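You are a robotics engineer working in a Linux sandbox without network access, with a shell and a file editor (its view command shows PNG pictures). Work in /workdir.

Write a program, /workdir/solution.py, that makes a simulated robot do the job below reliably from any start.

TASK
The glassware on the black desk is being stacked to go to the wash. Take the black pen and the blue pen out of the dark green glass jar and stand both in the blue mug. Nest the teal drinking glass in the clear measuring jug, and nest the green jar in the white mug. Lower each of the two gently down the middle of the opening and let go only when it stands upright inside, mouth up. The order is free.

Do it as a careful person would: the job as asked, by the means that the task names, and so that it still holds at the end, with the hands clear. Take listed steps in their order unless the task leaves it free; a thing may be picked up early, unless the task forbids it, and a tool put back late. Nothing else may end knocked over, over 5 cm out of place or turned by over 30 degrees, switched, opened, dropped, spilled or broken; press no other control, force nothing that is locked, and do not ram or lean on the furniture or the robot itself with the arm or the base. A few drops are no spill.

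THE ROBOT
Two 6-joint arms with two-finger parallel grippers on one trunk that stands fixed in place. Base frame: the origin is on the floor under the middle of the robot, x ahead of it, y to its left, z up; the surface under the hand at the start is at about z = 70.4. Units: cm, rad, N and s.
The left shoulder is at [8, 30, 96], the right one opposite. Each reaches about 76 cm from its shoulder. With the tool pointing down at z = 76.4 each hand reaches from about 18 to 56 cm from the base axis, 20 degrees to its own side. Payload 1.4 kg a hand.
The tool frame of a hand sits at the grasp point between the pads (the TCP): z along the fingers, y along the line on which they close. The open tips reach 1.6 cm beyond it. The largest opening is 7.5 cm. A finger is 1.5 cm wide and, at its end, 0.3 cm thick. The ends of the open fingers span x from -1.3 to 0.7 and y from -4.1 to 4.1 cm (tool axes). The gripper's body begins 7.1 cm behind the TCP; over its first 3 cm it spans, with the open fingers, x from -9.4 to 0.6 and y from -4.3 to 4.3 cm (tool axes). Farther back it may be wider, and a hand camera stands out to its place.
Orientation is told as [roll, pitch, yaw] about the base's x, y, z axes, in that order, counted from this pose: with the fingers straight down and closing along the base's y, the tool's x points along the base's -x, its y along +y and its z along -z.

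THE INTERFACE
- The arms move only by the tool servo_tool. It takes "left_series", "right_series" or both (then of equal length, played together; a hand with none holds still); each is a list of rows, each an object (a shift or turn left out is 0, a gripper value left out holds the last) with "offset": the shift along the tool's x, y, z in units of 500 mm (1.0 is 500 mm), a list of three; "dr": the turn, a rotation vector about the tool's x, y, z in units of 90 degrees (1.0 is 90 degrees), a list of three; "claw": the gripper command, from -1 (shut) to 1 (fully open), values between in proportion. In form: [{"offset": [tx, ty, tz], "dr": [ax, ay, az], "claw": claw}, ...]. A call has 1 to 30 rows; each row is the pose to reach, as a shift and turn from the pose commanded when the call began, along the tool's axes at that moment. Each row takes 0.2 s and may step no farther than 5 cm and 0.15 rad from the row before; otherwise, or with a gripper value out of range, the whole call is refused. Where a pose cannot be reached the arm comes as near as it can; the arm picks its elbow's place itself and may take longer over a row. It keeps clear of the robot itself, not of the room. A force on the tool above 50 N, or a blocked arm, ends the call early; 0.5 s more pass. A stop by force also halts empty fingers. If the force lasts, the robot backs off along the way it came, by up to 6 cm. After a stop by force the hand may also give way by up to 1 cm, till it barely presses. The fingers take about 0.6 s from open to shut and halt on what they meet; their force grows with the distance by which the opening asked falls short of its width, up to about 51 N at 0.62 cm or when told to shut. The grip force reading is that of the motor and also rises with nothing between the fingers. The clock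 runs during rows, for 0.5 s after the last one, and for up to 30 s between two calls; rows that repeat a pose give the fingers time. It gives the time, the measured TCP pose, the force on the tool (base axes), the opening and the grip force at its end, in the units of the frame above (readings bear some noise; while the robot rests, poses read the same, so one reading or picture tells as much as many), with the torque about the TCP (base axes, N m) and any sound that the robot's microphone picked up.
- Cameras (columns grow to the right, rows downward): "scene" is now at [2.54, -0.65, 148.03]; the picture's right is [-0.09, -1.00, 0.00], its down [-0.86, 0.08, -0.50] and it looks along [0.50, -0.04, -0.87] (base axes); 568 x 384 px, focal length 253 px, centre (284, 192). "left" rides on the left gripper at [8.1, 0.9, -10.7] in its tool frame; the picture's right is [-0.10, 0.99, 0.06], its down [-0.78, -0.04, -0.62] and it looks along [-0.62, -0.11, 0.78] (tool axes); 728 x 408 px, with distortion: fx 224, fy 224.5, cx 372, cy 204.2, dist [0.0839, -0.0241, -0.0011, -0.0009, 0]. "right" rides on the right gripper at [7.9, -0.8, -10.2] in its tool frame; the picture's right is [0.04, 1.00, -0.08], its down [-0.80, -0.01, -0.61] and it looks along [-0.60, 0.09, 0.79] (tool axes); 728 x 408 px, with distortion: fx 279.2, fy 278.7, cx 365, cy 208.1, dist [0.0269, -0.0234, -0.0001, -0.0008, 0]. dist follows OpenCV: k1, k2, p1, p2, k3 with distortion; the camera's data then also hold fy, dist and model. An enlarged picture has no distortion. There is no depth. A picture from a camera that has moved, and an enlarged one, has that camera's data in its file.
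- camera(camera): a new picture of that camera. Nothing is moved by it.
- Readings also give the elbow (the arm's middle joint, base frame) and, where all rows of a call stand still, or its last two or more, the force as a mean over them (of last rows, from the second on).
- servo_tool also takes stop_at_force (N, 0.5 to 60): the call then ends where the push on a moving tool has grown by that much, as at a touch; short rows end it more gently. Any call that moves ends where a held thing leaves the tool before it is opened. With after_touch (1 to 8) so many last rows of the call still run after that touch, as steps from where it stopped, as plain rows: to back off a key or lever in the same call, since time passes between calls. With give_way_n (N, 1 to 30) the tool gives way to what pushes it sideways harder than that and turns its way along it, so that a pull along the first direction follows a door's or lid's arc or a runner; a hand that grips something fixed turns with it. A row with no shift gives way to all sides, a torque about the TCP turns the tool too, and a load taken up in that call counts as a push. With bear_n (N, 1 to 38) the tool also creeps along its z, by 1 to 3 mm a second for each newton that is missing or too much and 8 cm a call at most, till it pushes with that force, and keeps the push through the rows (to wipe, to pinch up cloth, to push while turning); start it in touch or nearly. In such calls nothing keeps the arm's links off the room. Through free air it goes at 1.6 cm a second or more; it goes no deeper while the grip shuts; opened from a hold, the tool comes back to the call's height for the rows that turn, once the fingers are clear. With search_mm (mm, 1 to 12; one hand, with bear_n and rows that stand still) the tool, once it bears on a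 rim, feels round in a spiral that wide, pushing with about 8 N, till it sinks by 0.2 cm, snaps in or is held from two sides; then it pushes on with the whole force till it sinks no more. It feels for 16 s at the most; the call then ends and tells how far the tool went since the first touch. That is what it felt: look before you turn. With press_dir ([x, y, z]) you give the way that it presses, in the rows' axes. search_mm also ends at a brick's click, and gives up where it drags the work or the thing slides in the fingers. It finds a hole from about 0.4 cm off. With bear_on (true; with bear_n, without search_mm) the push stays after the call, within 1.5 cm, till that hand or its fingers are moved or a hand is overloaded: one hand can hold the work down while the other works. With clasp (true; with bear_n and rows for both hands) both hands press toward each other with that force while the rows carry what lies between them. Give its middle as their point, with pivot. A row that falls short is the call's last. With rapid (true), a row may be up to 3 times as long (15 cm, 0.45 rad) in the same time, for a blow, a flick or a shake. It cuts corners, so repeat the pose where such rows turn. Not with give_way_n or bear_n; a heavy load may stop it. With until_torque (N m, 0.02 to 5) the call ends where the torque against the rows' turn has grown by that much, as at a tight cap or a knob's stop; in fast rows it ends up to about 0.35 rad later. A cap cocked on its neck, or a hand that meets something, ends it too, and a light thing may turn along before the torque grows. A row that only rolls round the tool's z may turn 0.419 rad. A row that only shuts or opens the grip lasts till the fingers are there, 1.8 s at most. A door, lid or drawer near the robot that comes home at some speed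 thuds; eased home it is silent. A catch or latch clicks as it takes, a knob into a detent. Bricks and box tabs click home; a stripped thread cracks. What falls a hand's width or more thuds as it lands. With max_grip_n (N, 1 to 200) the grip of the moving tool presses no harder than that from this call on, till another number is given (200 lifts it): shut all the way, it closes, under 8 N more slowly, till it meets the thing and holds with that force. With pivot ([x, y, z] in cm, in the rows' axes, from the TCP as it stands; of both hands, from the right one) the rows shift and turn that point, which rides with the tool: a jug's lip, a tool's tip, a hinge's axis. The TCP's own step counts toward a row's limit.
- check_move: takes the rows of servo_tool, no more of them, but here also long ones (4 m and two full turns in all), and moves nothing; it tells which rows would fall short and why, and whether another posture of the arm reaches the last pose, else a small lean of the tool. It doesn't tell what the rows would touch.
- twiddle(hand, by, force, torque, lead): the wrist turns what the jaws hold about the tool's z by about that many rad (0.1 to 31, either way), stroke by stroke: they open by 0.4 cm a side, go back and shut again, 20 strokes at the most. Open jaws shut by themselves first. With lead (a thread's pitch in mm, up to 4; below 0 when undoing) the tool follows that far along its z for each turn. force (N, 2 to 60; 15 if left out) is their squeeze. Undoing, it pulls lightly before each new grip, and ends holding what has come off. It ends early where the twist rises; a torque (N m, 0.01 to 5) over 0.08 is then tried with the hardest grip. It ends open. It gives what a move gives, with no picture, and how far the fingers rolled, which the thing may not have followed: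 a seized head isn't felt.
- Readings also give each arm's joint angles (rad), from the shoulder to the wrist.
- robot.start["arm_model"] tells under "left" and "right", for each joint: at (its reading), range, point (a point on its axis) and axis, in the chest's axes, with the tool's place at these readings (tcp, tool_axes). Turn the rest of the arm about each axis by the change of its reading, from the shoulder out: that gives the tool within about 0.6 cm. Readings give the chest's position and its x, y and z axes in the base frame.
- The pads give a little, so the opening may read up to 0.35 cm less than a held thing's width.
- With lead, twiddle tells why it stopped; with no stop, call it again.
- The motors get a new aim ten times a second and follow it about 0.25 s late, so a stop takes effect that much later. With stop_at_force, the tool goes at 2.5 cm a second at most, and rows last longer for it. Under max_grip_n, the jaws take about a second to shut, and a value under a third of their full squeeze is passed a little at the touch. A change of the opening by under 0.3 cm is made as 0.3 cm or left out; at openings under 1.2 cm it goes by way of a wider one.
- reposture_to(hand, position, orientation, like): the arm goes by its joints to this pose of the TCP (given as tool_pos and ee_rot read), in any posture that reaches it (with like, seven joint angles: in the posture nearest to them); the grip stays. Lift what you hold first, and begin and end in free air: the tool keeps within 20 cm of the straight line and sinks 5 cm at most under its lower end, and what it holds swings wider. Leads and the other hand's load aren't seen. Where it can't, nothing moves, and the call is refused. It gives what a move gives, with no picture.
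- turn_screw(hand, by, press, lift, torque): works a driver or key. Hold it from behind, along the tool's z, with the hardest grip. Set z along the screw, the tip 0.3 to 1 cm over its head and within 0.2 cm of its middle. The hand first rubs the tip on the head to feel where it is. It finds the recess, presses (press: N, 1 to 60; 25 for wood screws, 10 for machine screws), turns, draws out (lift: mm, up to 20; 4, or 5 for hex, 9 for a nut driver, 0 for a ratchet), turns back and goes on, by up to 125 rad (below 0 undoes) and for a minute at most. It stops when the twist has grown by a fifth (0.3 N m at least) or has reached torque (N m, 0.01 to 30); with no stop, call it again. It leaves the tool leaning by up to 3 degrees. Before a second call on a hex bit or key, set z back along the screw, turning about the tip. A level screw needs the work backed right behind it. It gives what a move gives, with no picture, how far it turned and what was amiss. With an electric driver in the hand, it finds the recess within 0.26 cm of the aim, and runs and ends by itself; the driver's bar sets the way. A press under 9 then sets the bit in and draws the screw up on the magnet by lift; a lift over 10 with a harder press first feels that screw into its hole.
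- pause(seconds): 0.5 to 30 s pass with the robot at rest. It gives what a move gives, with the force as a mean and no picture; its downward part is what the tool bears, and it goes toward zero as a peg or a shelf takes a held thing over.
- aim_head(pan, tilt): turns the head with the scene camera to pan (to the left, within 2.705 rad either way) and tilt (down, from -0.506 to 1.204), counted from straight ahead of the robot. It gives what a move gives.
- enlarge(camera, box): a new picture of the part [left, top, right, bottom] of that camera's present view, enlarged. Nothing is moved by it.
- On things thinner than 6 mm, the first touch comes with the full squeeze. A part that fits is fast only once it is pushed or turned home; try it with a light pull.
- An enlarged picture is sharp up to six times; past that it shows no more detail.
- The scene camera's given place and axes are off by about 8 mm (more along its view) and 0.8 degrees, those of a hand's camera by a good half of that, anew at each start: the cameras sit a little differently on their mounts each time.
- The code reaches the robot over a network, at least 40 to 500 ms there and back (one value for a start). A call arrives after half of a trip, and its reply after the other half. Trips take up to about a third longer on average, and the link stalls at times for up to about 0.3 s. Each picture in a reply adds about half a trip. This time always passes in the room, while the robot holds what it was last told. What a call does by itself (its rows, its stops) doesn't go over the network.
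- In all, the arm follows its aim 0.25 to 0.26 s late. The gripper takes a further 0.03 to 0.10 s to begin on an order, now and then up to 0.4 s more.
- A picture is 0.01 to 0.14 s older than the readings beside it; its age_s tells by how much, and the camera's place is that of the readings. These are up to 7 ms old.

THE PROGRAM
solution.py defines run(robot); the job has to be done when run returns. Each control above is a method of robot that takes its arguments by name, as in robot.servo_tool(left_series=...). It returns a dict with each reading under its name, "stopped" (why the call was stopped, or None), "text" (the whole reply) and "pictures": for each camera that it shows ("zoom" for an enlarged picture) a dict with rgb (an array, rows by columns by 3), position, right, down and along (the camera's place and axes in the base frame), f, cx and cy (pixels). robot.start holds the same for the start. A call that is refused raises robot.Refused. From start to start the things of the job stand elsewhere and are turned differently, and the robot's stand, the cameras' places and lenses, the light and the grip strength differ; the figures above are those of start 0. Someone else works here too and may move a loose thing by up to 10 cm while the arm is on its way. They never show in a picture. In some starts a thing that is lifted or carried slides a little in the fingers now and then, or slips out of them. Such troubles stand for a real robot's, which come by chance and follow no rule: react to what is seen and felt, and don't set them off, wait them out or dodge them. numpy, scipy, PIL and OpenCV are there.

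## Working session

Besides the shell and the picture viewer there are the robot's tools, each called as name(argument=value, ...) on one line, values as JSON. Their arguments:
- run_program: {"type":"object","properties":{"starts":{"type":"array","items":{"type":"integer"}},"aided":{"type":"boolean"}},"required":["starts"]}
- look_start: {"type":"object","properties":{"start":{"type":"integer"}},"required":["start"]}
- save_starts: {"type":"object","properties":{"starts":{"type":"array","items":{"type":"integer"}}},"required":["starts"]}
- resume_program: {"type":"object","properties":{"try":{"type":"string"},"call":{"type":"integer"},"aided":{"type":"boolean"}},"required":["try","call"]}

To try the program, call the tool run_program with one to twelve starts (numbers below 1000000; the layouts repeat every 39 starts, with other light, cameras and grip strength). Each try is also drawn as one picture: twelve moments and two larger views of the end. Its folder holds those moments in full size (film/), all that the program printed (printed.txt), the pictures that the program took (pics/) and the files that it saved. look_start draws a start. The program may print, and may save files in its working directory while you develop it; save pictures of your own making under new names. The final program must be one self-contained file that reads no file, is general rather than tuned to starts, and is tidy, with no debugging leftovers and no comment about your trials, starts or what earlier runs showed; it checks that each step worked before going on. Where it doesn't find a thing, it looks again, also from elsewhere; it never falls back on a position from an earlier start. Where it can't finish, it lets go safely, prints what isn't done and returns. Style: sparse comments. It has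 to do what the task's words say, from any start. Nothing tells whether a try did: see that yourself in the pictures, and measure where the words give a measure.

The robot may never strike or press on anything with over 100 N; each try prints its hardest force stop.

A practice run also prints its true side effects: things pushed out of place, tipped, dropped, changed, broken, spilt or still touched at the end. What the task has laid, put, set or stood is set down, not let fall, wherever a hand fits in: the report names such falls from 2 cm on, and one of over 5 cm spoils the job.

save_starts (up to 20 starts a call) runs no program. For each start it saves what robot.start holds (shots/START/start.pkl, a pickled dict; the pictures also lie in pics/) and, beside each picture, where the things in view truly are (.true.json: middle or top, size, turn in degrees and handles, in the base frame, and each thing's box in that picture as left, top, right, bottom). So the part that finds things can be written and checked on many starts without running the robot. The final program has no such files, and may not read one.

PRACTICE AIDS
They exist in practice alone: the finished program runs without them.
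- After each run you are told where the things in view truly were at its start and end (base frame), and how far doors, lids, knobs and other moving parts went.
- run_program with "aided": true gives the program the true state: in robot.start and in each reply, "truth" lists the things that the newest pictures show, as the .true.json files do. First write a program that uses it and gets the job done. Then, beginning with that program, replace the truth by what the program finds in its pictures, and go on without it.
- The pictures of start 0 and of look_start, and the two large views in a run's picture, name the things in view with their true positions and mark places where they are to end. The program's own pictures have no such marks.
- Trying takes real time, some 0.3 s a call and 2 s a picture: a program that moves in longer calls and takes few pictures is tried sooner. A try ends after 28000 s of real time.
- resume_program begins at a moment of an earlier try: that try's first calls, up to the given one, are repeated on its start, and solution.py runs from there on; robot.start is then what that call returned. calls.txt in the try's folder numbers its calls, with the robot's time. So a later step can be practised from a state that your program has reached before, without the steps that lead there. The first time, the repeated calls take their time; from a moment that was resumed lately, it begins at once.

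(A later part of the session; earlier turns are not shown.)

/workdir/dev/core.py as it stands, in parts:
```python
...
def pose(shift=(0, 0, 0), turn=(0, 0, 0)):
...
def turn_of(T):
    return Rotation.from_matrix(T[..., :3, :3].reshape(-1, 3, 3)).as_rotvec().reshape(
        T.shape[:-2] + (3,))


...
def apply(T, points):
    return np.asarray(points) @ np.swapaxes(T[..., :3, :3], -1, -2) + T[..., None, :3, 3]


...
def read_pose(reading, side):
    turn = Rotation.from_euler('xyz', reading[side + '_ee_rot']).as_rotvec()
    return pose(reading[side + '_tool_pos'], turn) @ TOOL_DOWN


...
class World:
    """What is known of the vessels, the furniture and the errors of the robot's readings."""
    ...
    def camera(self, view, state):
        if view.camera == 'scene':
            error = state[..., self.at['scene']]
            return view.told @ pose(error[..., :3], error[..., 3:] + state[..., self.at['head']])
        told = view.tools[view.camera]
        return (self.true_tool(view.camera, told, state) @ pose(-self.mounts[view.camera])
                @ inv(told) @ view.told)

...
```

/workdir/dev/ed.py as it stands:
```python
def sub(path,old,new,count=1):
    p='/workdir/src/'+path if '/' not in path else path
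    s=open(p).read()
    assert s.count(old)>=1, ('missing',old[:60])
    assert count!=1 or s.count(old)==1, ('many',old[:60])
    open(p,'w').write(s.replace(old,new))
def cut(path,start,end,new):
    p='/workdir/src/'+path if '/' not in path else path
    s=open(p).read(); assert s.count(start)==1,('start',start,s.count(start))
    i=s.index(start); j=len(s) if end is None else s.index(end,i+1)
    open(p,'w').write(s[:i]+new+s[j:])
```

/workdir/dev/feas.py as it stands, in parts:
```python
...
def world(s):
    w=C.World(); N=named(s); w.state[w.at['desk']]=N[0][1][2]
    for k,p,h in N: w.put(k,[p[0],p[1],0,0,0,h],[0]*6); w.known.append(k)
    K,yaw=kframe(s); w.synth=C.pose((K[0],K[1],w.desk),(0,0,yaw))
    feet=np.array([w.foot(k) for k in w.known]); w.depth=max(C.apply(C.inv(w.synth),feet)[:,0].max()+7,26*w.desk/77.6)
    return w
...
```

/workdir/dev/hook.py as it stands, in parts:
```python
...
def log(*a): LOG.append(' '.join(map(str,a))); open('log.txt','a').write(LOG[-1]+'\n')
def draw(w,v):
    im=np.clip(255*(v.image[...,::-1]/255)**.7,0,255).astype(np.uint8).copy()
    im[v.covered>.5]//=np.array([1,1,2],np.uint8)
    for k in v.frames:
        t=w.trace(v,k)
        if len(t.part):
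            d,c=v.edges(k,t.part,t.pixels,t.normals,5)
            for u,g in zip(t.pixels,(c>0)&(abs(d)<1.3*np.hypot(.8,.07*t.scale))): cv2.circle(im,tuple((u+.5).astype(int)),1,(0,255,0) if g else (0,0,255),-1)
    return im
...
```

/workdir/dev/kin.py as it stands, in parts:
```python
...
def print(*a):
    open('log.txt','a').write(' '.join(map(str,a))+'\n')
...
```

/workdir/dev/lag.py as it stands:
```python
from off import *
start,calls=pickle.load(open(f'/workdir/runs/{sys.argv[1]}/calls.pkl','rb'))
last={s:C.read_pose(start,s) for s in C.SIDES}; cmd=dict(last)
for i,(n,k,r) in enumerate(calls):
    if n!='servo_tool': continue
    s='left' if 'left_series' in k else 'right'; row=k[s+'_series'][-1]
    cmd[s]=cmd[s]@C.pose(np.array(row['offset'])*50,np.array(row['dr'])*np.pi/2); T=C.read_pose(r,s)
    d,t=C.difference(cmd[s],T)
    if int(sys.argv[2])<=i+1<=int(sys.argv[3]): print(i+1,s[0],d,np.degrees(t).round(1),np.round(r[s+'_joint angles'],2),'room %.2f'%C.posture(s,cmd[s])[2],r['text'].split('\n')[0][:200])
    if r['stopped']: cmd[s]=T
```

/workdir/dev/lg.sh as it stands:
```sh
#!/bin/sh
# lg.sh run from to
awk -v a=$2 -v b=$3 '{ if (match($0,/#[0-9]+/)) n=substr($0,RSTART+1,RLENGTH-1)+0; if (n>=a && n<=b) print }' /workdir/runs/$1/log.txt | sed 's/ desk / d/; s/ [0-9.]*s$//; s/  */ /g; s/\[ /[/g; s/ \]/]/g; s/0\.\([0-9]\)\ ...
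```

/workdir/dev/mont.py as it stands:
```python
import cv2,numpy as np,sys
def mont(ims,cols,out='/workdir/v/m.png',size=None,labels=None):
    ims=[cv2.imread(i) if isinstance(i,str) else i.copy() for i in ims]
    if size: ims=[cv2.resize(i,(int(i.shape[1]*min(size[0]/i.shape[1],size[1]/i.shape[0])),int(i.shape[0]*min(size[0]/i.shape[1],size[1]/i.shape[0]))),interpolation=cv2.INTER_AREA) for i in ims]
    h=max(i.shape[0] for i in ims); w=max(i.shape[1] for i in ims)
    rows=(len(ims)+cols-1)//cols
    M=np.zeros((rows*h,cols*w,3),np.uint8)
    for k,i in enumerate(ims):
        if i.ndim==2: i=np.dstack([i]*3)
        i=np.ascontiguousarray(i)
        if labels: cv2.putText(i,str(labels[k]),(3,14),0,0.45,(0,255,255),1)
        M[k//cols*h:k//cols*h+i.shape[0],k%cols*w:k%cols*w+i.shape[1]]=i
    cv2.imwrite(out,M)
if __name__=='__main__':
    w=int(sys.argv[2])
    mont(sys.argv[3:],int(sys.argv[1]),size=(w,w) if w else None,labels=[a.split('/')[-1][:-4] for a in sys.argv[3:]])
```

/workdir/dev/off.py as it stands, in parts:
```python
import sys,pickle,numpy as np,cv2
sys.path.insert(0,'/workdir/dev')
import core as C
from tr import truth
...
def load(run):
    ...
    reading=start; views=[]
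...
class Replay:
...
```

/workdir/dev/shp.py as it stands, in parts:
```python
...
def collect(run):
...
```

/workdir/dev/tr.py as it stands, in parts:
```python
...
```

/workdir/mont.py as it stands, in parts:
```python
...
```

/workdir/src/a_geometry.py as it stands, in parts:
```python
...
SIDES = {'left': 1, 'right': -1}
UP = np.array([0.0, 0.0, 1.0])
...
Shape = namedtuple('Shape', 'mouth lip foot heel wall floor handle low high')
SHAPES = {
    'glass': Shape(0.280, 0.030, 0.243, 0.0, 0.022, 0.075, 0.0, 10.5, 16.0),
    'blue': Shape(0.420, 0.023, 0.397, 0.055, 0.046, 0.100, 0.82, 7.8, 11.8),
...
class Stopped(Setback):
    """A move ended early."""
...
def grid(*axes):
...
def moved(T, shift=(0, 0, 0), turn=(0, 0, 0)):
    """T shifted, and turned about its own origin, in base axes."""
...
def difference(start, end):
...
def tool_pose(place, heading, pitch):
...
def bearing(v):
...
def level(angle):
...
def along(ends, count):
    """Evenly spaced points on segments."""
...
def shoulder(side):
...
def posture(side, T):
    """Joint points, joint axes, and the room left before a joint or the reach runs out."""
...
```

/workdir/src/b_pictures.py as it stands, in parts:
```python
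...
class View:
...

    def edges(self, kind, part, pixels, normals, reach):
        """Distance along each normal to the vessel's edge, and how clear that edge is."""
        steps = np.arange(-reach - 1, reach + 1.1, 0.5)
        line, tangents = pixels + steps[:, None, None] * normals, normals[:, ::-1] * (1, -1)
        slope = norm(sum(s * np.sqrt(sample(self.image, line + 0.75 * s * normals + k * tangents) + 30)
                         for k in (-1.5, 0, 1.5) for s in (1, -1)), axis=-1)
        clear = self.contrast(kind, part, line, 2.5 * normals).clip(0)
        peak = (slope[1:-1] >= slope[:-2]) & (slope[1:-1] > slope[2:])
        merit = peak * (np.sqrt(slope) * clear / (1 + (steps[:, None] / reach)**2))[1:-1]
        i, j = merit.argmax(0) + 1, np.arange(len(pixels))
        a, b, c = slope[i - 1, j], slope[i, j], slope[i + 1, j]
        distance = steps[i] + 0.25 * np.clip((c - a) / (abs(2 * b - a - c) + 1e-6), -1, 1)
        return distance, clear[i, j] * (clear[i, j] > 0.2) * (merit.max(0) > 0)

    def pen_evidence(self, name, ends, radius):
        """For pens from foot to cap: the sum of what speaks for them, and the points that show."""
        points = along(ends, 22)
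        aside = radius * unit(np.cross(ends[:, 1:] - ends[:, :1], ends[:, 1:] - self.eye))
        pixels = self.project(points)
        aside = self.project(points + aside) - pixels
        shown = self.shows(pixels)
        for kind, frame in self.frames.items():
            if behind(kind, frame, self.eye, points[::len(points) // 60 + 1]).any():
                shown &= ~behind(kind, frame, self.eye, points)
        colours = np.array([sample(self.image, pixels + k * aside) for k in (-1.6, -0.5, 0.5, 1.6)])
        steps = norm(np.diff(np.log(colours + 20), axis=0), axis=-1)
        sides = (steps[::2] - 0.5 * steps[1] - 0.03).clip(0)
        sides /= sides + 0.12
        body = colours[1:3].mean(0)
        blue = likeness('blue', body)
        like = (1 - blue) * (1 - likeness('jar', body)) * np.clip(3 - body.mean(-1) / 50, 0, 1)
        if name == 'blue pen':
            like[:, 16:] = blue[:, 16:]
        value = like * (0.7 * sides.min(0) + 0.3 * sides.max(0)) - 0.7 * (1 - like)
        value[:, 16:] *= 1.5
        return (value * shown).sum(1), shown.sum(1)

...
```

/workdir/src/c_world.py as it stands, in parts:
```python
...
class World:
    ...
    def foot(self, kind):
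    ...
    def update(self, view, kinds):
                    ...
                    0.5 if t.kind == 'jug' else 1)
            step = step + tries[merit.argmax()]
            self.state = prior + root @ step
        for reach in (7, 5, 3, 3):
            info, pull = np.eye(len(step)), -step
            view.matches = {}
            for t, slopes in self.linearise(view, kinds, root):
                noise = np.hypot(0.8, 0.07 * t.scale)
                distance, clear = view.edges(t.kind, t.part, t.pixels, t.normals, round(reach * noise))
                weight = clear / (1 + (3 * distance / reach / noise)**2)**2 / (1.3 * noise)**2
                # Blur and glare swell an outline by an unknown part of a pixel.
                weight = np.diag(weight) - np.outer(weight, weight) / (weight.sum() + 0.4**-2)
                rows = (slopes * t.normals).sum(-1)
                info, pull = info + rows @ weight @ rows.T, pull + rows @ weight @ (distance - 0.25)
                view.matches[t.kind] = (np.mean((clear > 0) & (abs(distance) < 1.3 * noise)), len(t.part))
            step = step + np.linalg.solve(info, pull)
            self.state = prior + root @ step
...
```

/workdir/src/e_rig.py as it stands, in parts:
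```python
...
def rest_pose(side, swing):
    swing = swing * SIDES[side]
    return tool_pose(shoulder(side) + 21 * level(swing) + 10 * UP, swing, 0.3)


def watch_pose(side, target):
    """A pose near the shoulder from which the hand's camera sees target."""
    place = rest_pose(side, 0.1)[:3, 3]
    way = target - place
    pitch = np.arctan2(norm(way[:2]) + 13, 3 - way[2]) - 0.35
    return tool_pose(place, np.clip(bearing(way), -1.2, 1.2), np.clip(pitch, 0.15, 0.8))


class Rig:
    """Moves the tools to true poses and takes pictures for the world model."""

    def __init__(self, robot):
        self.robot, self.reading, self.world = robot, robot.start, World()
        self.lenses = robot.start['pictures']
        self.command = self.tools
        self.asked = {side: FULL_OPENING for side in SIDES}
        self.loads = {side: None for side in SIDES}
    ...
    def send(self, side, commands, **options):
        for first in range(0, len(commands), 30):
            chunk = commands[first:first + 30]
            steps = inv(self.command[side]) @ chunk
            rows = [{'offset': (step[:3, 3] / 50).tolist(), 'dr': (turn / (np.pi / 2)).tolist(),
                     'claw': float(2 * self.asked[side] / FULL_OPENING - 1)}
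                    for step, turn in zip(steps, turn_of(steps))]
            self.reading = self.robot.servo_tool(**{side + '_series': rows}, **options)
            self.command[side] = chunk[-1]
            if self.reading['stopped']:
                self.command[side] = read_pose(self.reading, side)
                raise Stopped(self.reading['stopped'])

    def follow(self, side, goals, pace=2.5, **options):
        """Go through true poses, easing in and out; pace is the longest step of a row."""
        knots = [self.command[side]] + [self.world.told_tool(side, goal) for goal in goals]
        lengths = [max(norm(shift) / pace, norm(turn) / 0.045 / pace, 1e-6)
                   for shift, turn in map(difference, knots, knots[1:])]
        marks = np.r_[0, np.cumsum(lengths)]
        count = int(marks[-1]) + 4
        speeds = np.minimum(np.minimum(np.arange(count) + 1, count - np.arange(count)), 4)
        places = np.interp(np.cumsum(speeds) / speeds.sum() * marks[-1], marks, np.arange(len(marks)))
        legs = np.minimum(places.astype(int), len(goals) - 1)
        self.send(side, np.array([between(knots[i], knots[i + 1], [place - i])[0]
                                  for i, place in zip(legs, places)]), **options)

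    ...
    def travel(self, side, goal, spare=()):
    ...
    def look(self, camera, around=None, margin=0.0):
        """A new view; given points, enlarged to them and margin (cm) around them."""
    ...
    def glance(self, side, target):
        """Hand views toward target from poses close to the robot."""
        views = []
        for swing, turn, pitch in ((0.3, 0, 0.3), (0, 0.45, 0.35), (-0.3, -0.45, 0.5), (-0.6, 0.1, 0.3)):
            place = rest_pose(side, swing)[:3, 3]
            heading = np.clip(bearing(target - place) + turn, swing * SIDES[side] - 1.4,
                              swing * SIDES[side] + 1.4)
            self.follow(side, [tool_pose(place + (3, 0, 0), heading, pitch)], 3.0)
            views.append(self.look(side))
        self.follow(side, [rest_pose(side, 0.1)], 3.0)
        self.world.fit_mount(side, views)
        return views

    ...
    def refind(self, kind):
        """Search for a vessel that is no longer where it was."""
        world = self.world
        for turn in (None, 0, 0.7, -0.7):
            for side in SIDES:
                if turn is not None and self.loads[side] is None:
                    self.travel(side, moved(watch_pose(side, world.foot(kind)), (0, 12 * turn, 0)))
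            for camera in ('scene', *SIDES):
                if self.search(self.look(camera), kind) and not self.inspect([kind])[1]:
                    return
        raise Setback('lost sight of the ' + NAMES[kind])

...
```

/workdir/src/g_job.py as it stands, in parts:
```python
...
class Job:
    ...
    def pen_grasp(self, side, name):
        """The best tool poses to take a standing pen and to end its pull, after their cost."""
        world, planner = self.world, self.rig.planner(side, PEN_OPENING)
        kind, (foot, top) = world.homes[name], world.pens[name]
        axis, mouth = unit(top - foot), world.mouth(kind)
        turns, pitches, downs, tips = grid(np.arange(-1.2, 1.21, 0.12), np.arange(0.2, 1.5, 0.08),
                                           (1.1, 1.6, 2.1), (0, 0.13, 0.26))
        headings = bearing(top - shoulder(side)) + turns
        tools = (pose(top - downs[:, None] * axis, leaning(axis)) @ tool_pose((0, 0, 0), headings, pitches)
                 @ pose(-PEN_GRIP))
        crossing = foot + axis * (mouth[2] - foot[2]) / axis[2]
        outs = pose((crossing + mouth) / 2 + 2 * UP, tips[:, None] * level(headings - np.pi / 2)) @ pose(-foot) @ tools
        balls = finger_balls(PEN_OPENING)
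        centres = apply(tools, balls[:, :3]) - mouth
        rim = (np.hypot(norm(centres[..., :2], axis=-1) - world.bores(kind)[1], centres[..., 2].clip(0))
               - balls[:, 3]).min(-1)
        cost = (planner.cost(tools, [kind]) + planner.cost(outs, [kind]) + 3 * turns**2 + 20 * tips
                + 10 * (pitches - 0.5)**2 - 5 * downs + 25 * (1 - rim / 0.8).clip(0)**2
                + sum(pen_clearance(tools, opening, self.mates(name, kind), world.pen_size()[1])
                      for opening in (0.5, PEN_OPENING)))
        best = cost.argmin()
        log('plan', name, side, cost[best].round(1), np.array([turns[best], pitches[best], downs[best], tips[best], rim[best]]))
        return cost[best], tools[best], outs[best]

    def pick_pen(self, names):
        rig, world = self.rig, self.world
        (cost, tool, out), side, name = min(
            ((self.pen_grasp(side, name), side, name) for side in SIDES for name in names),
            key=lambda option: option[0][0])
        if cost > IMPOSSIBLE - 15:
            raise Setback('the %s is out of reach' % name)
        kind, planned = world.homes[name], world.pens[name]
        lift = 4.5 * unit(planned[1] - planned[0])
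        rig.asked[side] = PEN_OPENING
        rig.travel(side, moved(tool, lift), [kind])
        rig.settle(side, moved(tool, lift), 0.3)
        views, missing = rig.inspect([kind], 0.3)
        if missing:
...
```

```bash
cd /workdir/dev; python3 - <<'EOF'
from ed import *
cut('a_geometry.py',"    'glass': Shape(","}\nNAMES",'''    'glass': Shape(0.279, 0.008, 0.239, 0.022, 0.025, 0.075, 0.0, 10.5, 16.0),
    'blue': Shape(0.419, 0.014, 0.395, 0.044, 0.046, 0.105, 0.82, 7.8, 11.8),
    'jar': Shape(0.271, 0.015, 0.264, 0.019, 0.020, 0.075, 0.0, 9.8, 14.8),
    'white': Shape(0.421, 0.013, 0.402, 0.046, 0.046, 0.105, 0.82, 7.8, 11.8),
    'jug': Shape(0.407, 0.004, 0.321, 0.030, 0.020, 0.030, 0.70, 11.8, 17.8),
''')
sub('b_pictures.py',"def edges(self, kind, part, pixels, normals, reach):\n        \"\"\"Distance along each normal to the vessel's edge, and how clear that edge is.\"\"\"\n","def edges(self, trace, reach):\n        \"\"\"Distance along each normal to the vessel's edge, and how clear that edge is.\"\"\"\n        kind, _, part, pixels, normals, scale = trace\n")
sub('b_pictures.py',"line, 2.5 * normals)","line, max(2.5, 0.22 * scale) * normals)")
sub('c_world.py',"view.edges(t.kind, t.part, t.pixels, t.normals, round(reach * noise))","view.edges(t, round(reach * noise))")
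sub('/workdir/dev/hook.py',"v.edges(k,t.part,t.pixels,t.normals,5)","v.edges(t,5)")
sub('b_pictures.py',"points = along(ends, 22)\n","points = along(ends, 22) + 0.045 * (ends[:, 1:] - ends[:, :1])\n")
cut('e_rig.py','def watch_pose','class Rig','''def watch_pose(side, target, swing=0.1, turn=0.0):
    """A pose near the shoulder from which the hand's camera sees target."""
    swings, turns, pitches, ranges = grid(np.arange(-0.8, 1.01, 0.1), np.arange(-0.5, 0.51, 0.1),
                                          np.arange(0.2, 1.11, 0.1), (21, 25))
    places = shoulder(side) + ranges[:, None] * level(swings * SIDES[side]) + 10 * UP
    ways = target - places
    tools = tool_pose(places, bearing(ways) + turns, pitches)
    aims = np.arctan2(norm(ways[:, :2], axis=1) + 13, 4 - ways[:, 2]) - 0.4
    cost = (abs(swings - swing) + 2 * (turns - turn)**2 + 4 * (pitches - aims)**2 + 0.03 * ranges
            + 100 * (0.14 - posture(side, tools)[2]).clip(0))
    return tools[cost.argmin()]


''')
sub('e_rig.py',"10 * UP, swing, 0.3)","10 * UP, swing, 0.4)")
cut('e_rig.py',"            self.command[side] = chunk[-1]\n","    def follow(",'''            self.command[side] = chunk[-1]
            shift, turn = difference(self.tools[side], chunk[-1])
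            astray = norm(shift) > 3 or norm(turn) > 0.12
            if self.reading['stopped'] or astray or 'out of reach' in self.reading['text']:
                log('resync', shift, turn, self.reading['text'].count('out of reach'))
                self.command[side] = self.tools[side]
            if self.reading['stopped'] or astray:
                raise Stopped(self.reading['stopped'] or 'the %s arm fell short' % side)

''')
cut('e_rig.py',"        for swing, turn, pitch in ((0.3","        self.world.fit_mount",'''        for swing, turn in ((0.4, 0), (0, 0.4), (-0.3, -0.4), (-0.7, 0.1)):
            self.travel(side, watch_pose(side, target, swing, turn * SIDES[side]))
            views.append(self.look(side))
        self.travel(side, watch_pose(side, target))
''')
sub('e_rig.py','''        for turn in (None, 0, 0.7, -0.7):
            for side in SIDES:
                if turn is not None and self.loads[side] is None:
                    self.travel(side, moved(watch_pose(side, world.foot(kind)), (0, 12 * turn, 0)))''','''        for swing in (None, 0.1, 0.8, -0.5):
            for side in SIDES:
                if swing is not None and self.loads[side] is None:
                    self.travel(side, watch_pose(side, world.foot(kind), swing))''')
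sub('g_job.py',"(1.1, 1.6, 2.1), (0, 0.13, 0.26))","(1.1, 1.5, 1.9), (0, 0.13, 0.26))")
sub('g_job.py',"- 5 * downs","- 10 * downs")
sub('g_job.py',"IMPOSSIBLE - 15","IMPOSSIBLE - 20")
EOF
sh ../build.sh; python3 - <<'EOF'
from off import *
for t in ((40,-16,78),(43,10,75),(71,6,82),(30,45,75),(35,-40,76)):
    for s in C.SIDES:
        T=C.watch_pose(s,np.array(t)); print(t,s,T[:3,3],round(C.bearing(T[:3,1])-np.pi/2,2),np.arccos(-T[2,2]).round(2),C.posture(s,T)[2].round(2))
EOF
```

```text
(40, -16, 78) left [ 26.58  25.83 106.  ] -1.06 0.7 0.15
(40, -16, 78) right [ 27. -30. 106.] 0.72 0.5 0.15
(43, 10, 75) left [ 26.9  32.1 106. ] -0.64 0.5 0.15
(43, 10, 75) right [ 26.9 -27.9 106. ] 0.97 0.7 0.14
(71, 6, 82) left [ 26.9  32.1 106. ] -0.53 0.8 0.33
(71, 6, 82) right [ 26.9 -32.1 106. ] 0.71 0.8 0.2
(30, 45, 75) left [ 25.34  38.18 106.  ] 0.97 0.4 0.14
(30, 45, 75) right [ 25.34 -21.82 106.  ] 1.2 0.8 0.21
(35, -40, 76) left [ 26.06  23.79 106.  ] -1.13 0.8 0.18
(35, -40, 76) right [ 26.9 -32.1 106. ] -0.67 0.4 0.14
```

run_program(starts=[0], aided=true)

```text
start 0: the program ran to its end; ended at 216 s after 163 calls; force stops 1, the hardest at 64 N; side effects: none; picture: runs/009_start0/film.png
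truly, at the start (base frame, cm): pen middle [70.6, 7.0, 78.2], turned -122.0 degrees; mug middle [57.8, -3.1, 74.8], turned 86.0 degrees; pen middle [71.9, 4.3, 78.2], turned 84.0 degrees; drinking glass middle [41.3, -34.5, 77.0], turned 40.0 degrees; measuring jug middle [40.8, -15.0, 77.8], turned 60.0 degrees; pen jar middle [71.0, 5.8, 75.9], turned 83.0 degrees; mug middle [45.2, 10.2, 74.8], turned 10.0 degrees; synthesizer high e key middle [50.0, 29.8, 80.2], turned to -0.0 degrees (shut 0.0, open 4.0); synthesizer high f key middle [49.8, 27.6, 80.2], turned to -0.0 degrees (shut 0.0, open 4.0); synthesizer high d key middle [50.2, 32.1, 80.2], turned to -0.0 degrees (shut 0.0, open 4.0); synthesizer high g key middle [49.5, 25.3, 80.2], turned to -0.0 degrees (shut 0.0, open 4.0); synthesizer high c key middle [50.4, 34.3, 80.2], turned to -0.0 degrees (shut 0.0, open 4.0); synthesizer high a key middle [49.3, 23.1, 80.2], turned to -0.0 degrees (shut 0.0, open 4.0); synthesizer mid b key middle [50.7, 36.6, 80.2], turned to -0.0 degrees (shut 0.0, open 4.0); synthesizer high b key middle [49.1, 20.8, 80.2], turned to -0.0 degrees (shut 0.0, open 4.0); synthesizer high d sharp key middle [54.2, 30.5, 81.1], turned to -0.0 degrees (shut 0.0, open 4.0)
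truly, at the end (base frame, cm): pen middle [70.6, 7.0, 78.2], turned -122.0 degrees; mug middle [57.8, -3.1, 74.8], turned 86.0 degrees; pen middle [71.9, 4.3, 78.2], turned 84.0 degrees; drinking glass middle [40.0, -16.3, 77.4], turned 71.0 degrees; measuring jug middle [40.8, -15.0, 77.8], turned 60.0 degrees; pen jar middle [71.0, 5.8, 75.9], turned 83.0 degrees; mug middle [45.2, 10.2, 74.8], turned 10.0 degrees; synthesizer high e key middle [50.0, 29.8, 80.2], turned to -0.0 degrees (shut 0.0, open 4.0); synthesizer high d key middle [50.2, 32.1, 80.2], turned to -0.0 degrees (shut 0.0, open 4.0); synthesizer high f key middle [49.8, 27.6, 80.2], turned to -0.0 degrees (shut 0.0, open 4.0); synthesizer high c key middle [50.4, 34.3, 80.2], turned to -0.0 degrees (shut 0.0, open 4.0); synthesizer high g key middle [49.5, 25.3, 80.2], turned to -0.0 degrees (shut 0.0, open 4.0); synthesizer mid b key middle [50.7, 36.6, 80.2], turned to -0.0 degrees (shut 0.0, open 4.0); synthesizer high a key middle [49.3, 23.1, 80.2], turned to -0.0 degrees (shut 0.0, open 4.0); synthesizer mid a key middle [50.9, 38.8, 80.2], turned to -0.0 degrees (shut 0.0, open 4.0); synthesizer high b key middle [49.1, 20.8, 80.2], turned to -0.0 degrees (shut 0.0, open 4.0)
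truly, parts that move: synthesizer high e key turns from 0 (shut) to 4 (open) degrees: -0 at the start, -0 to -0 on the way, -0 at the end; synthesizer high f key turns from 0 (shut) to 4 (open) degrees: -0 at the start, -0 to -0 on the way, -0 at the end; synthesizer high d key turns from 0 (shut) to 4 (open) degrees: -0 at the start, -0 to -0 on the way, -0 at the end; synthesizer high g key turns from 0 (shut) to 4 (open) degrees: -0 at the start, -0 to -0 on the way, -0 at the end; synthesizer high c key turns from 0 (shut) to 4 (open) degrees: -0 at the start, -0 to -0 on the way, -0 at the end; synthesizer high a key turns from 0 (shut) to 4 (open) degrees: -0 at the start, -0 to -0 on the way, -0 at the end; synthesizer mid b key turns from 0 (shut) to 4 (open) degrees: -0 at the start, -0 to -0 on the way, -0 at the end; synthesizer high b key turns from 0 (shut) to 4 (open) degrees: -0 at the start, -0 to -0 on the way, -0 at the end
>> #121 the fingers met something over the black pen
>> #139 the fingers met something over the black pen
!! #144 stopped stopped in row 18 (left hand): the force on the tool passed its limit at 64 N (the readings are from after the stop); the commanded po
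>> #144 stopped in row 18 (left hand): the force on the tool passed its limit at 64 N (the readings are from after the stop); the commanded pose is no
>> #151 the green jar is out of reach
>> #157 the green jar is out of reach
>> #163 the green jar is out of reach
```

```bash
cd /workdir; dev/lg.sh 009_start0 108 144 | grep -v -E "cand|adopt|obs|right"; cd dev; python3 lag.py 009_start0 110 145; cd ../runs/009_start0; ls v/p*; python3 /workdir/dev/mont.py 1 1700 $(ls v/p*blac.jpg | sed -n '2p;4p')
```

```text
 settled #112 left [-0.03 -0. 0.44] [-0.1 -0.2 -0.] F [-0.4, 0.7, -1.3]
 pen #113 blue pen 0.93 [71.17 4.66 71.2 71.62 4.55 85.17] lean 2 [(4.3, 5), (8.9, 8), (8.7, 7)]
 pen #113 black pen 0.88 [70.02 7.41 71.2 70.18 7.31 85.18] lean 1 [(0.0, 0), (9.0, 7), (7.7, 8)]
 settled #120 left [0.07 0.08 0.03] [0.2 -0.3 0.1] F [9.5, -3.8, -2.4]
 . #121 descend [0.5 -0.13 2.02] [0.02 -0.13 0.09] [3.3, -1.4, 1.1]
>> #121 the fingers met something over the black pen
 route left [70. 7. 89.] [62. 7. 92.] [34. 27. 106.] [27. 32. 106.] head -0.53 pitch 0.80
 pen #123 blue pen 0.99 [71.33 4.68 71.19 71.59 4.54 85.18] lean 1 [(11.3, 10), (9.7, 9), (8.7, 7)]
 pen #123 black pen 0.88 [69.93 7.27 71.19 70.17 7.31 85.18] lean 1 [(8.2, 9), (8.2, 7), (7.7, 8)]
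 . #125 plan blue pen left 8.3 [0.48 1.32 1.9 0. 0.94]
 . #125 plan black pen left -9.7 [0.12 0.92 1.9 0.13 0.8]
 route left [27. 32. 106.] [38. 24. 104.] [56. 7. 96.] [69. 7. 88.] head -0.22 pitch 0.90
 settled #129 left [-0.03 0.05 -0.03] [0.1 -0.3 0.4] F [3.3, -1.1, -0.5]
 pen #130 blue pen 0.96 [72.61 4.64 71.17 71.35 4.64 85.11] lean 5 [(7.9, 8), (9.5, 9), (8.5, 7)]
 pen #130 black pen 0.83 [70.29 7.24 71.17 70.26 7.37 85.17] lean 1 [(5.1, 6), (8.1, 7), (7.6, 8)]
 settled #137 left [0.16 -0.03 0.46] [0.1 -0.8 0.1] F [-8.8, 2.8, -1.3]
 . #138 descend [0.07 0.2 -0.22] [-0.32 -0.22 -1.06] [-3.0, 1.5, -1.1]
 . #139 descend [0.37 0.05 1.16] [0.05 -0.16 0.11] [7.4, -2.4, -0.2]
>> #139 the fingers met something over the black pen
 route left [70. 8. 86.] [61. 7. 99.] [37. 22. 103.] [27. 32. 106.] head -0.53 pitch 0.80
 pen #141 blue pen 0.99 [71.24 4.72 71.17 71.68 4.57 85.16] lean 2 [(11.3, 10), (9.7, 9), (8.8, 7)]
 pen #141 black pen 0.86 [70.38 7.25 71.17 70.21 7.32 85.17] lean 1 [(8.3, 9), (8.4, 7), (7.5, 8)]
 . #143 plan blue pen left 8.8 [0.6 1.4 1.9 0. 0.95]
 . #143 plan black pen left -10.1 [0.12 1.08 1.9 0. 0.83]
 route left [27. 32. 106.] [33. 29. 103.] [63. 7. 92.] [69. 8. 88.] head -0.22 pitch 1.09
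!! #144 stopped stopped in row 18 (left hand): the force on the tool passed its limit at 64 N (the readings are from after the stop); the commanded pose is now the measured one
 . #144 resync [10.13 -3.21 -4.63] [-0.08 -0.07 -0.15] 0
>> #144 stopped in row 18 (left hand): the force on the tool passed its limit at 64 N (the readings are from after the stop); the commanded pose is now the measured one
 route left [59. 11. 93.] [49. 18. 97.] [38. 25. 102.] [27. 32. 106.] head -0.67 pitch 0.60
110 l [-0.02 -0.16  0.23] [-0.3 -0.2  0.1] [0.39 1.02 0.   1.05 0.01 1.74 0.05] room 0.64 clock: 151.1
111 l [ 0.04 -0.1  -0.13] [-0.3 -0.1  0.1] [0.39 1.02 0.   1.05 0.01 1.74 0.05] room 0.65 clock: 152.1
112 l [ 0.07 -0.11 -0.51] [-0.2  0.1  0.2] [0.39 1.02 0.   1.05 0.01 1.75 0.05] room 0.65 clock: 153.1
116 l [-0.07  0.01 -1.11] [ 0.2  0.7 -0. ] [0.39 1.02 0.   1.05 0.02 1.74 0.04] room 0.65 clock: 156.6
117 l [-0.27  0.09 -1.63] [ 0.7  1.4 -0. ] [0.39 1.02 0.   1.05 0.02 1.74 0.04] room 0.64 clock: 157.7
118 l [-0.38 -0.04 -1.77] [ 0.8  1.7 -0.2] [0.39 1.02 0.   1.04 0.02 1.74 0.05] room 0.63 clock: 158.9
119 l [-0.41  0.1  -1.94] [ 0.8  2.  -0.3] [0.39 1.02 0.   1.04 0.02 1.74 0.05] room 0.63 clock: 159.9
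120 l [-0.47 -0.   -1.94] [ 0.6  2.2 -0.3] [0.39 1.01 0.   1.04 0.02 1.74 0.05] room 0.63 clock: 160.9
121 l [ 0.02 -0.13  0.09] [-0.2  0.5 -0.3] [ 0.39  1.02  0.    1.04 -0.02  1.74  0.05] room 0.67 clock: 162.6
122 l [-0.06 -0.1  -0.24] [-0.1  0.3  0.3] [-0.38 -0.57  0.    2.01  1.17  1.   -0.78] room 0.34 clock: 167.9
126 l [-0.15 -0.17  0.59] [-0.3 -0.5  0.1] [0.38 1.2  0.   0.53 0.52 1.72 0.08] room 0.02 clock: 175.7
127 l [-0.08 -0.37  0.82] [-0.4 -0.7  0.2] [0.38 1.24 0.   0.45 0.56 1.72 0.08] room -0.01 clock: 176.9
128 l [-0.24 -0.07 -0.2 ] [-0.   0.2  0.1] [0.38 1.24 0.   0.5  0.53 1.72 0.07] room 0.01 clock: 178.1
129 l [-0.2  -0.16 -0.02] [-0.2  0.5 -0.3] [0.38 1.26 0.   0.42 0.58 1.71 0.07] room -0.01 clock: 179.5
133 l [-0.25 -0.2  -0.69] [-0.1  0.7 -0.4] [0.38 1.24 0.   0.51 0.52 1.71 0.07] room 0.01 clock: 182.7
134 l [-0.21 -0.32 -0.44] [-0.1  0.4 -0.5] [0.38 1.24 0.   0.47 0.54 1.71 0.07] room 0.00 clock: 183.9
135 l [-0.31 -0.29 -0.91] [ 0.   0.9 -0.5] [0.38 1.24 0.   0.5  0.53 1.71 0.07] room 0.01 clock: 184.9
136 l [-0.23 -0.47 -0.3 ] [-0.4  0.4 -0.6] [0.38 1.24 0.   0.45 0.55 1.71 0.08] room 0.00 clock: 186.0
137 l [-0.39 -0.41 -0.85] [-0.4  1.3 -0.7] [0.38 1.24 0.   0.48 0.54 1.71 0.08] room 0.01 clock: 187.1
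138 l [-0.32 -0.22 -1.06] [-0.1  1.  -0.1] [0.38 1.22 0.   0.58 0.45 1.72 0.08] room 0.07 clock: 188.7
139 l [ 0.05 -0.16  0.11] [-0.3 -0.1  0.2] [0.38 1.22 0.   0.6  0.42 1.72 0.08] room 0.11 clock: 190.1
140 l [-0.08  0.07 -0.43] [-0.   0.6  0.4] [-0.39 -0.57  0.    2.02  1.17  1.   -0.78] room 0.35 clock: 195.6
144 l [-10.13   3.21   4.63] [4.5 3.8 8.7] [0.45 0.58 0.   1.56 0.04 1.95 0.13] room 0.65 clock: 202.5
145 l [ 1.37  1.23 -1.25] [-1.1 -1.  -2.2] [-0.33 -0.36  0.    1.87  1.3   1.09 -0.98] room 0.18 clock: 206.8
v/p104_blac.jpg
v/p104_blue.jpg
v/p113_blac.jpg
v/p113_blue.jpg
v/p123_blac.jpg
v/p123_blue.jpg
v/p130_blac.jpg
v/p130_blue.jpg
v/p141_blac.jpg
v/p141_blue.jpg
```

View /workdir/v/m.png

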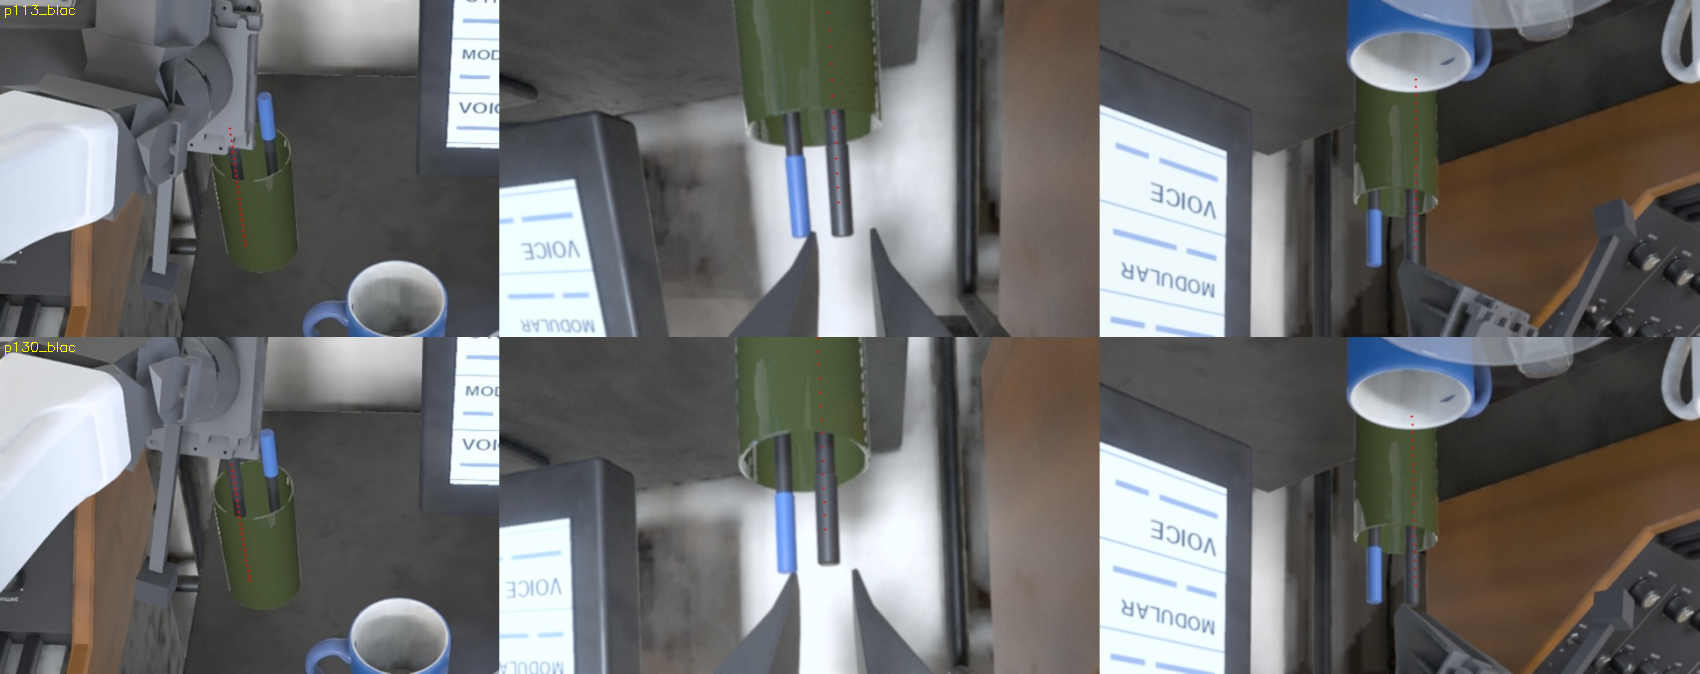

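```bash
cd /workdir/dev; python3 - <<'EOF'
from off import *
start,calls=pickle.load(open(f'/workdir/runs/009_start0/calls.pkl','rb'))
for a,b in((140,144),(122,126)):
    T0=C.read_pose(calls[a-1][2],'left'); n,k,r=calls[b-1]
    for i,row in enumerate(k['left_series']):
        T=T0@C.pose(np.array(row['offset'])*50,np.array(row['dr'])*np.pi/2); P=C.posture('left',T)[0]
        if 13<=i<=19: print(i+1,T[:3,3],T[:3,2],'elbow',P[2],'kn',P[3],'wr',P[5])
    print(r['left_tool_pos'],r['left_wrist_force'],r['left_wrist_torque'],r['left_elbow'],r['clock']-calls[a-1][2]['clock'])
print(calls[143][2]['text'][-700:])
EOF
cd ../runs/009_start0; ls film; sed -n 143,146p calls.txt | cut -c1-200; python3 /workdir/dev/mont.py 2 900 $(ls pics/*zoom.png | sed -n '7p;8p;11p;12p')
```

```text
14 [56.23 11.79 93.92] [ 0.85 -0.19 -0.5 ] elbow [ 17.18  25.4  120.4 ] kn [ 38.31  16.69 109.71] wr [ 44.23  14.25 105.99]
15 [58.55 10.13 93.03] [ 0.85 -0.18 -0.49] elbow [ 19.47  24.17 119.16] kn [ 40.54  15.05 108.69] wr [ 46.43  12.5  105.01]
16 [60.86  8.48 92.15] [ 0.86 -0.17 -0.48] elbow [ 21.63  22.94 117.62] kn [ 42.76  13.4  107.68] wr [ 48.63  10.75 104.03]
17 [63.18  6.83 91.26] [ 0.86 -0.16 -0.48] elbow [ 23.68  21.72 115.75] kn [ 44.99  11.73 106.66] wr [ 50.84   8.99 103.05]
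18 [65.69  6.87 89.8 ] [ 0.86 -0.16 -0.48] elbow [ 25.73  21.26 113.7 ] kn [ 47.46  11.63 105.21] wr [ 53.36   9.02 101.6 ]
19 [67.59  7.07 88.64] [ 0.86 -0.16 -0.48] elbow [ 27.24  21.04 111.93] kn [ 49.34  11.72 104.08] wr [ 55.29   9.21 100.47]
20 [68.86  7.2  87.87] [ 0.86 -0.16 -0.48] elbow [ 28.22  20.92 110.58] kn [ 50.59  11.78 103.33] wr [56.57  9.34 99.72]
[59.5, 10.16, 93.0] [2.3, -2.8, 0.4] [-0.05, -0.23, 0.14] [20.9, 22.69, 118.0] 6.900000000000006
14 [53.95  9.33 96.71] [ 0.73 -0.19 -0.66] elbow [ 17.19  24.66 120.27] kn [ 39.61  13.95 115.89] wr [ 44.59  11.57 110.96]
15 [55.95  7.44 95.78] [ 0.74 -0.18 -0.65] elbow [ 19.26  23.29 119.06] kn [ 41.45  12.05 114.82] wr [ 46.4    9.54 109.93]
16 [58.31  6.85 94.51] [ 0.74 -0.17 -0.65] elbow [ 21.35  22.39 117.63] kn [ 43.65  11.34 113.45] wr [ 48.65   8.86 108.6 ]
17 [60.84  6.89 93.08] [ 0.75 -0.16 -0.64] elbow [ 23.48  21.8  115.94] kn [ 46.03  11.21 111.95] wr [ 51.11   8.83 107.13]
18 [63.36  6.93 91.64] [ 0.75 -0.16 -0.64] elbow [ 25.58  21.27 113.86] kn [ 48.42  11.09 110.45] wr [ 53.56   8.79 105.66]
19 [65.89  6.96 90.21] [ 0.76 -0.15 -0.64] elbow [ 27.68  20.79 111.24] kn [ 50.81  10.97 108.95] wr [ 56.02   8.76 104.19]
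20 [67.79  6.99 89.14] [ 0.76 -0.15 -0.63] elbow [ 29.28  20.45 108.66] kn [ 52.61  10.88 107.83] wr [ 57.87   8.73 103.08]
[69.55, 6.76, 89.07] [-11.9, 4.0, -0.5] [-0.04, -0.1, 0.03] [30.69, 20.09, 105.49] 7.799999999999983
pos: [27.05, -32.36, 106.4]
right_ee_rot: [0.021, -0.806, 0.681]
right_wrist_force: [-0.6, 0.8, -0.2]
right_wrist_torque: [-0.01, 0.0, -0.03]
right_grip_width: 1.56
right_grip_force: 0.0
right_joint angles: [-0.524, -0.457, 0.0, 1.929, 1.337, 0.822, -1.08]
right_elbow: [-2.41, -25.19, 119.7]
left joints allow a turn about the tool's z of: [2.094, -1.92]
chest position: [-0.0, -0.01, 96.01]
chest axes: [[1.0, -0.0002, 0.0001], [0.0002, 1.0, 0.0], [-0.0001, 0.0, 1.0]]
head pan, tilt: [-0.047, 0.939]
stops so far: 1, the hardest at 64 N
stopped in row 18 (left hand): the force on the tool passed its limit at 64 N (the readings are from after the stop); the commanded pose is now the measured one
00_0s.png
01_14s.png
02_26s.png
03_46s.png
04_63s.png
05_80s.png
06_95s.png
07_113s.png
08_133s.png
09_157s.png
10_187s.png
11_216s.png
143 196.8 s enlarge
144 202.5 s servo_tool
145 206.8 s servo_tool
146 207.1 s enlarge
```

View /workdir/v/m.png

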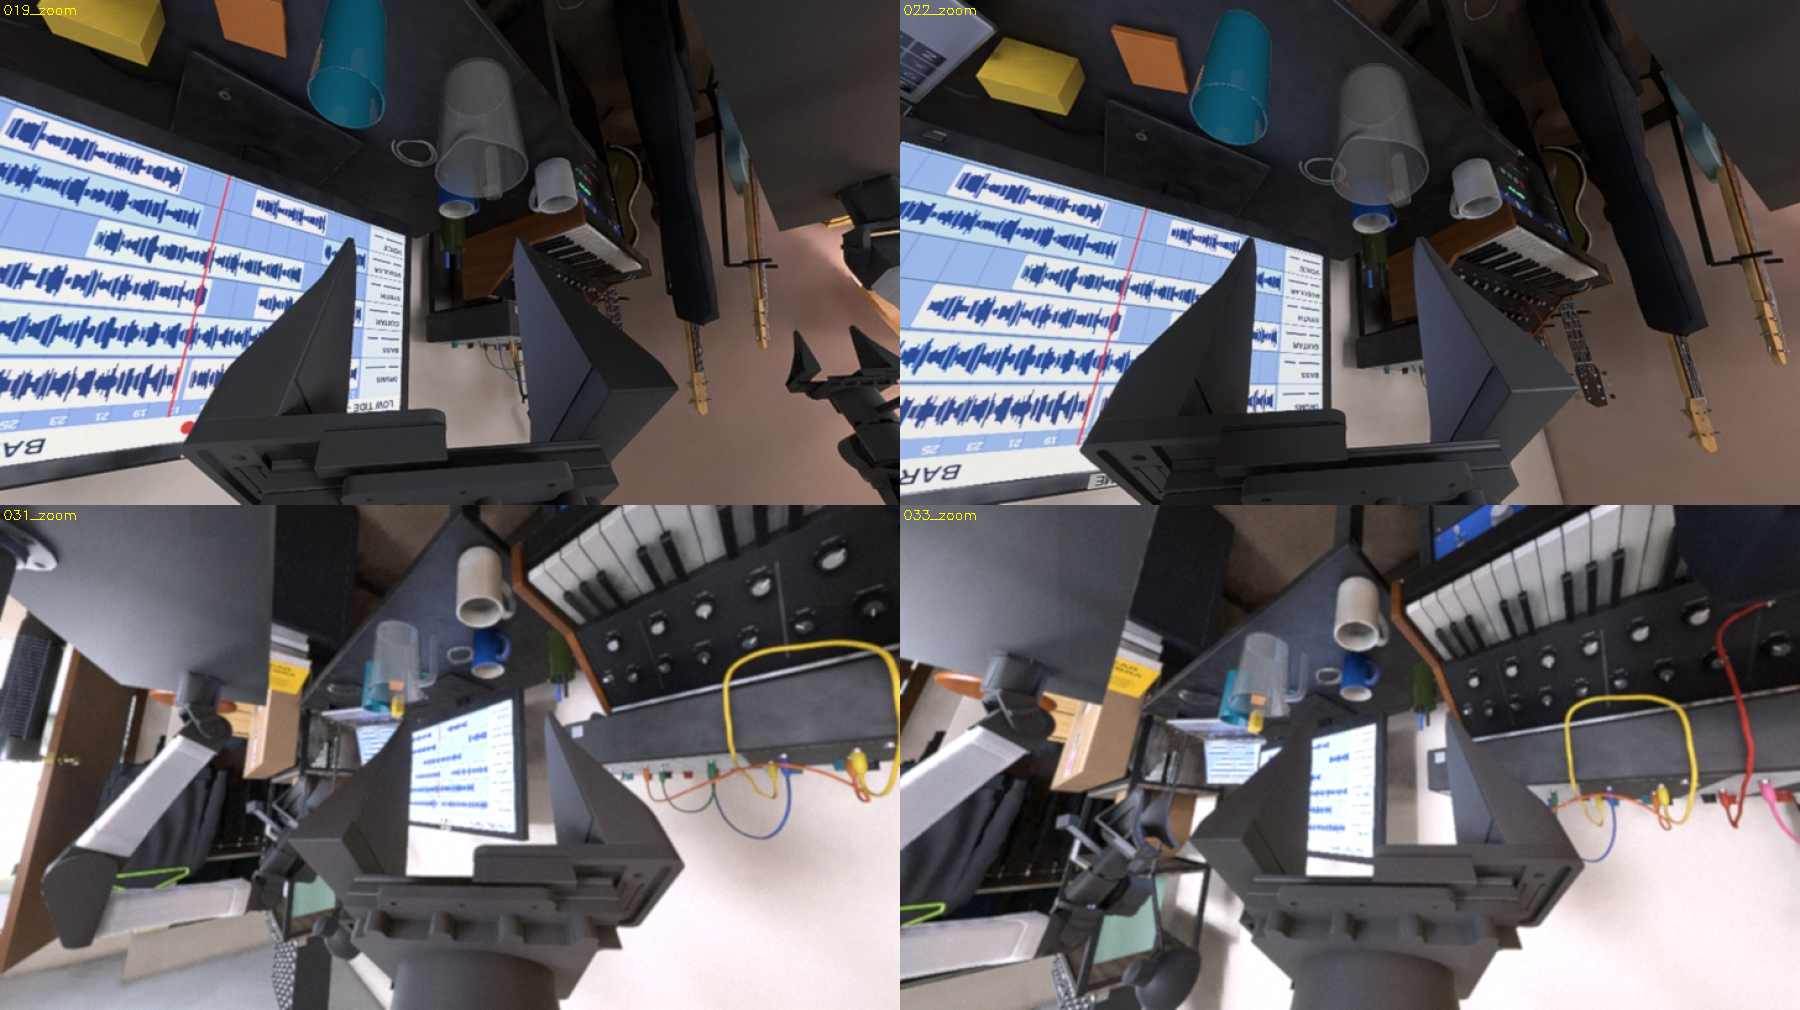

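```bash
cd /workdir/dev; cat > t1.py <<'EOF'
from shp import *
from mont import mont
W=[]; i0=C.World.__init__
def ii(w): i0(w); W.append(w)
C.World.__init__=ii
V=collect('009_start0'); w=W[0]
print(w.synth[:3,3],C.turn_of(w.synth),w.depth,w.desk)
S=[(v.camera,v.focal,v.centre,w.camera(v,w.state) if v.camera=='scene' else P,np.clip(255*(v.image[...,::-1]/255)**.55,0,255).astype(np.uint8)) for v,P,F,m in V]
s,c,views=load('009_start0'); v=[v for v in views if v.camera=='scene' and v.focal<400][1]
S.append((v.camera,v.focal,v.centre,w.camera(v,w.state),np.clip(255*(v.image[...,::-1]/255)**.55,0,255).astype(np.uint8)))
pickle.dump((S,w.synth,w.desk),open('t1.pkl','wb'))
print([(i,s[0][0],int(s[1])) for i,s in enumerate(S) if s[1]<400 or i<6])
EOF
python3 t1.py; cat > t2.py <<'EOF'
from off import *; from mont import mont
S,syn,desk=pickle.load(open('t1.pkl','rb')); size=desk/77.6
def show(ids,lines,z=1.4,cols=2):
    ims=[]
    for i in ids:
        cam,f,c,P,im=S[i]; im=cv2.resize(im,None,fx=z,fy=z,interpolation=cv2.INTER_CUBIC)
        for col,L in lines:
            Q=C.apply(C.inv(P)@syn,size*np.array(L,float)); 
            if Q[:,2].min()>1: cv2.polylines(im,[((c+.5+f*Q[:,:2]/Q[:,2:])*z).astype(np.int32)],False,col,1)
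        ims.append(im)
    mont(ims,cols,labels=ids)
if __name__=='__main__':
    show(eval(sys.argv[1]),[((0,0,255),[(-8.5,-3.6,0),(-8.5,-3.6,14),(5,-3.6,14),(14,-3.6,21.5),(14,-3.6,45)]),((0,255,0),[(14,20,30),(14,-3.6,30),(30,-3.6,30)])])
EOF
python3 t2.py "[-1,2,7,11]"
```

```text
[49.03 20.81 70.71] [ 0.    0.   -0.11] 29.72133549456955 70.27492551698354
[(0, 's', 1348), (1, 's', 1386), (2, 's', 1394), (3, 's', 1380), (4, 's', 1386), (5, 's', 1237), (6, 'r', 245), (7, 'r', 245), (8, 'r', 245), (9, 'r', 245), (10, 'l', 221), (11, 'l', 221), (12, 'l', 221), (13, 'l', 221), (25, 'r', 298), (28, 'r', 257), (31, 'r', 256), (34, 'r', 257), (37, 'r', 256), (45, 'l', 386), (51, 'l', 392), (74, 's', 252)]
```

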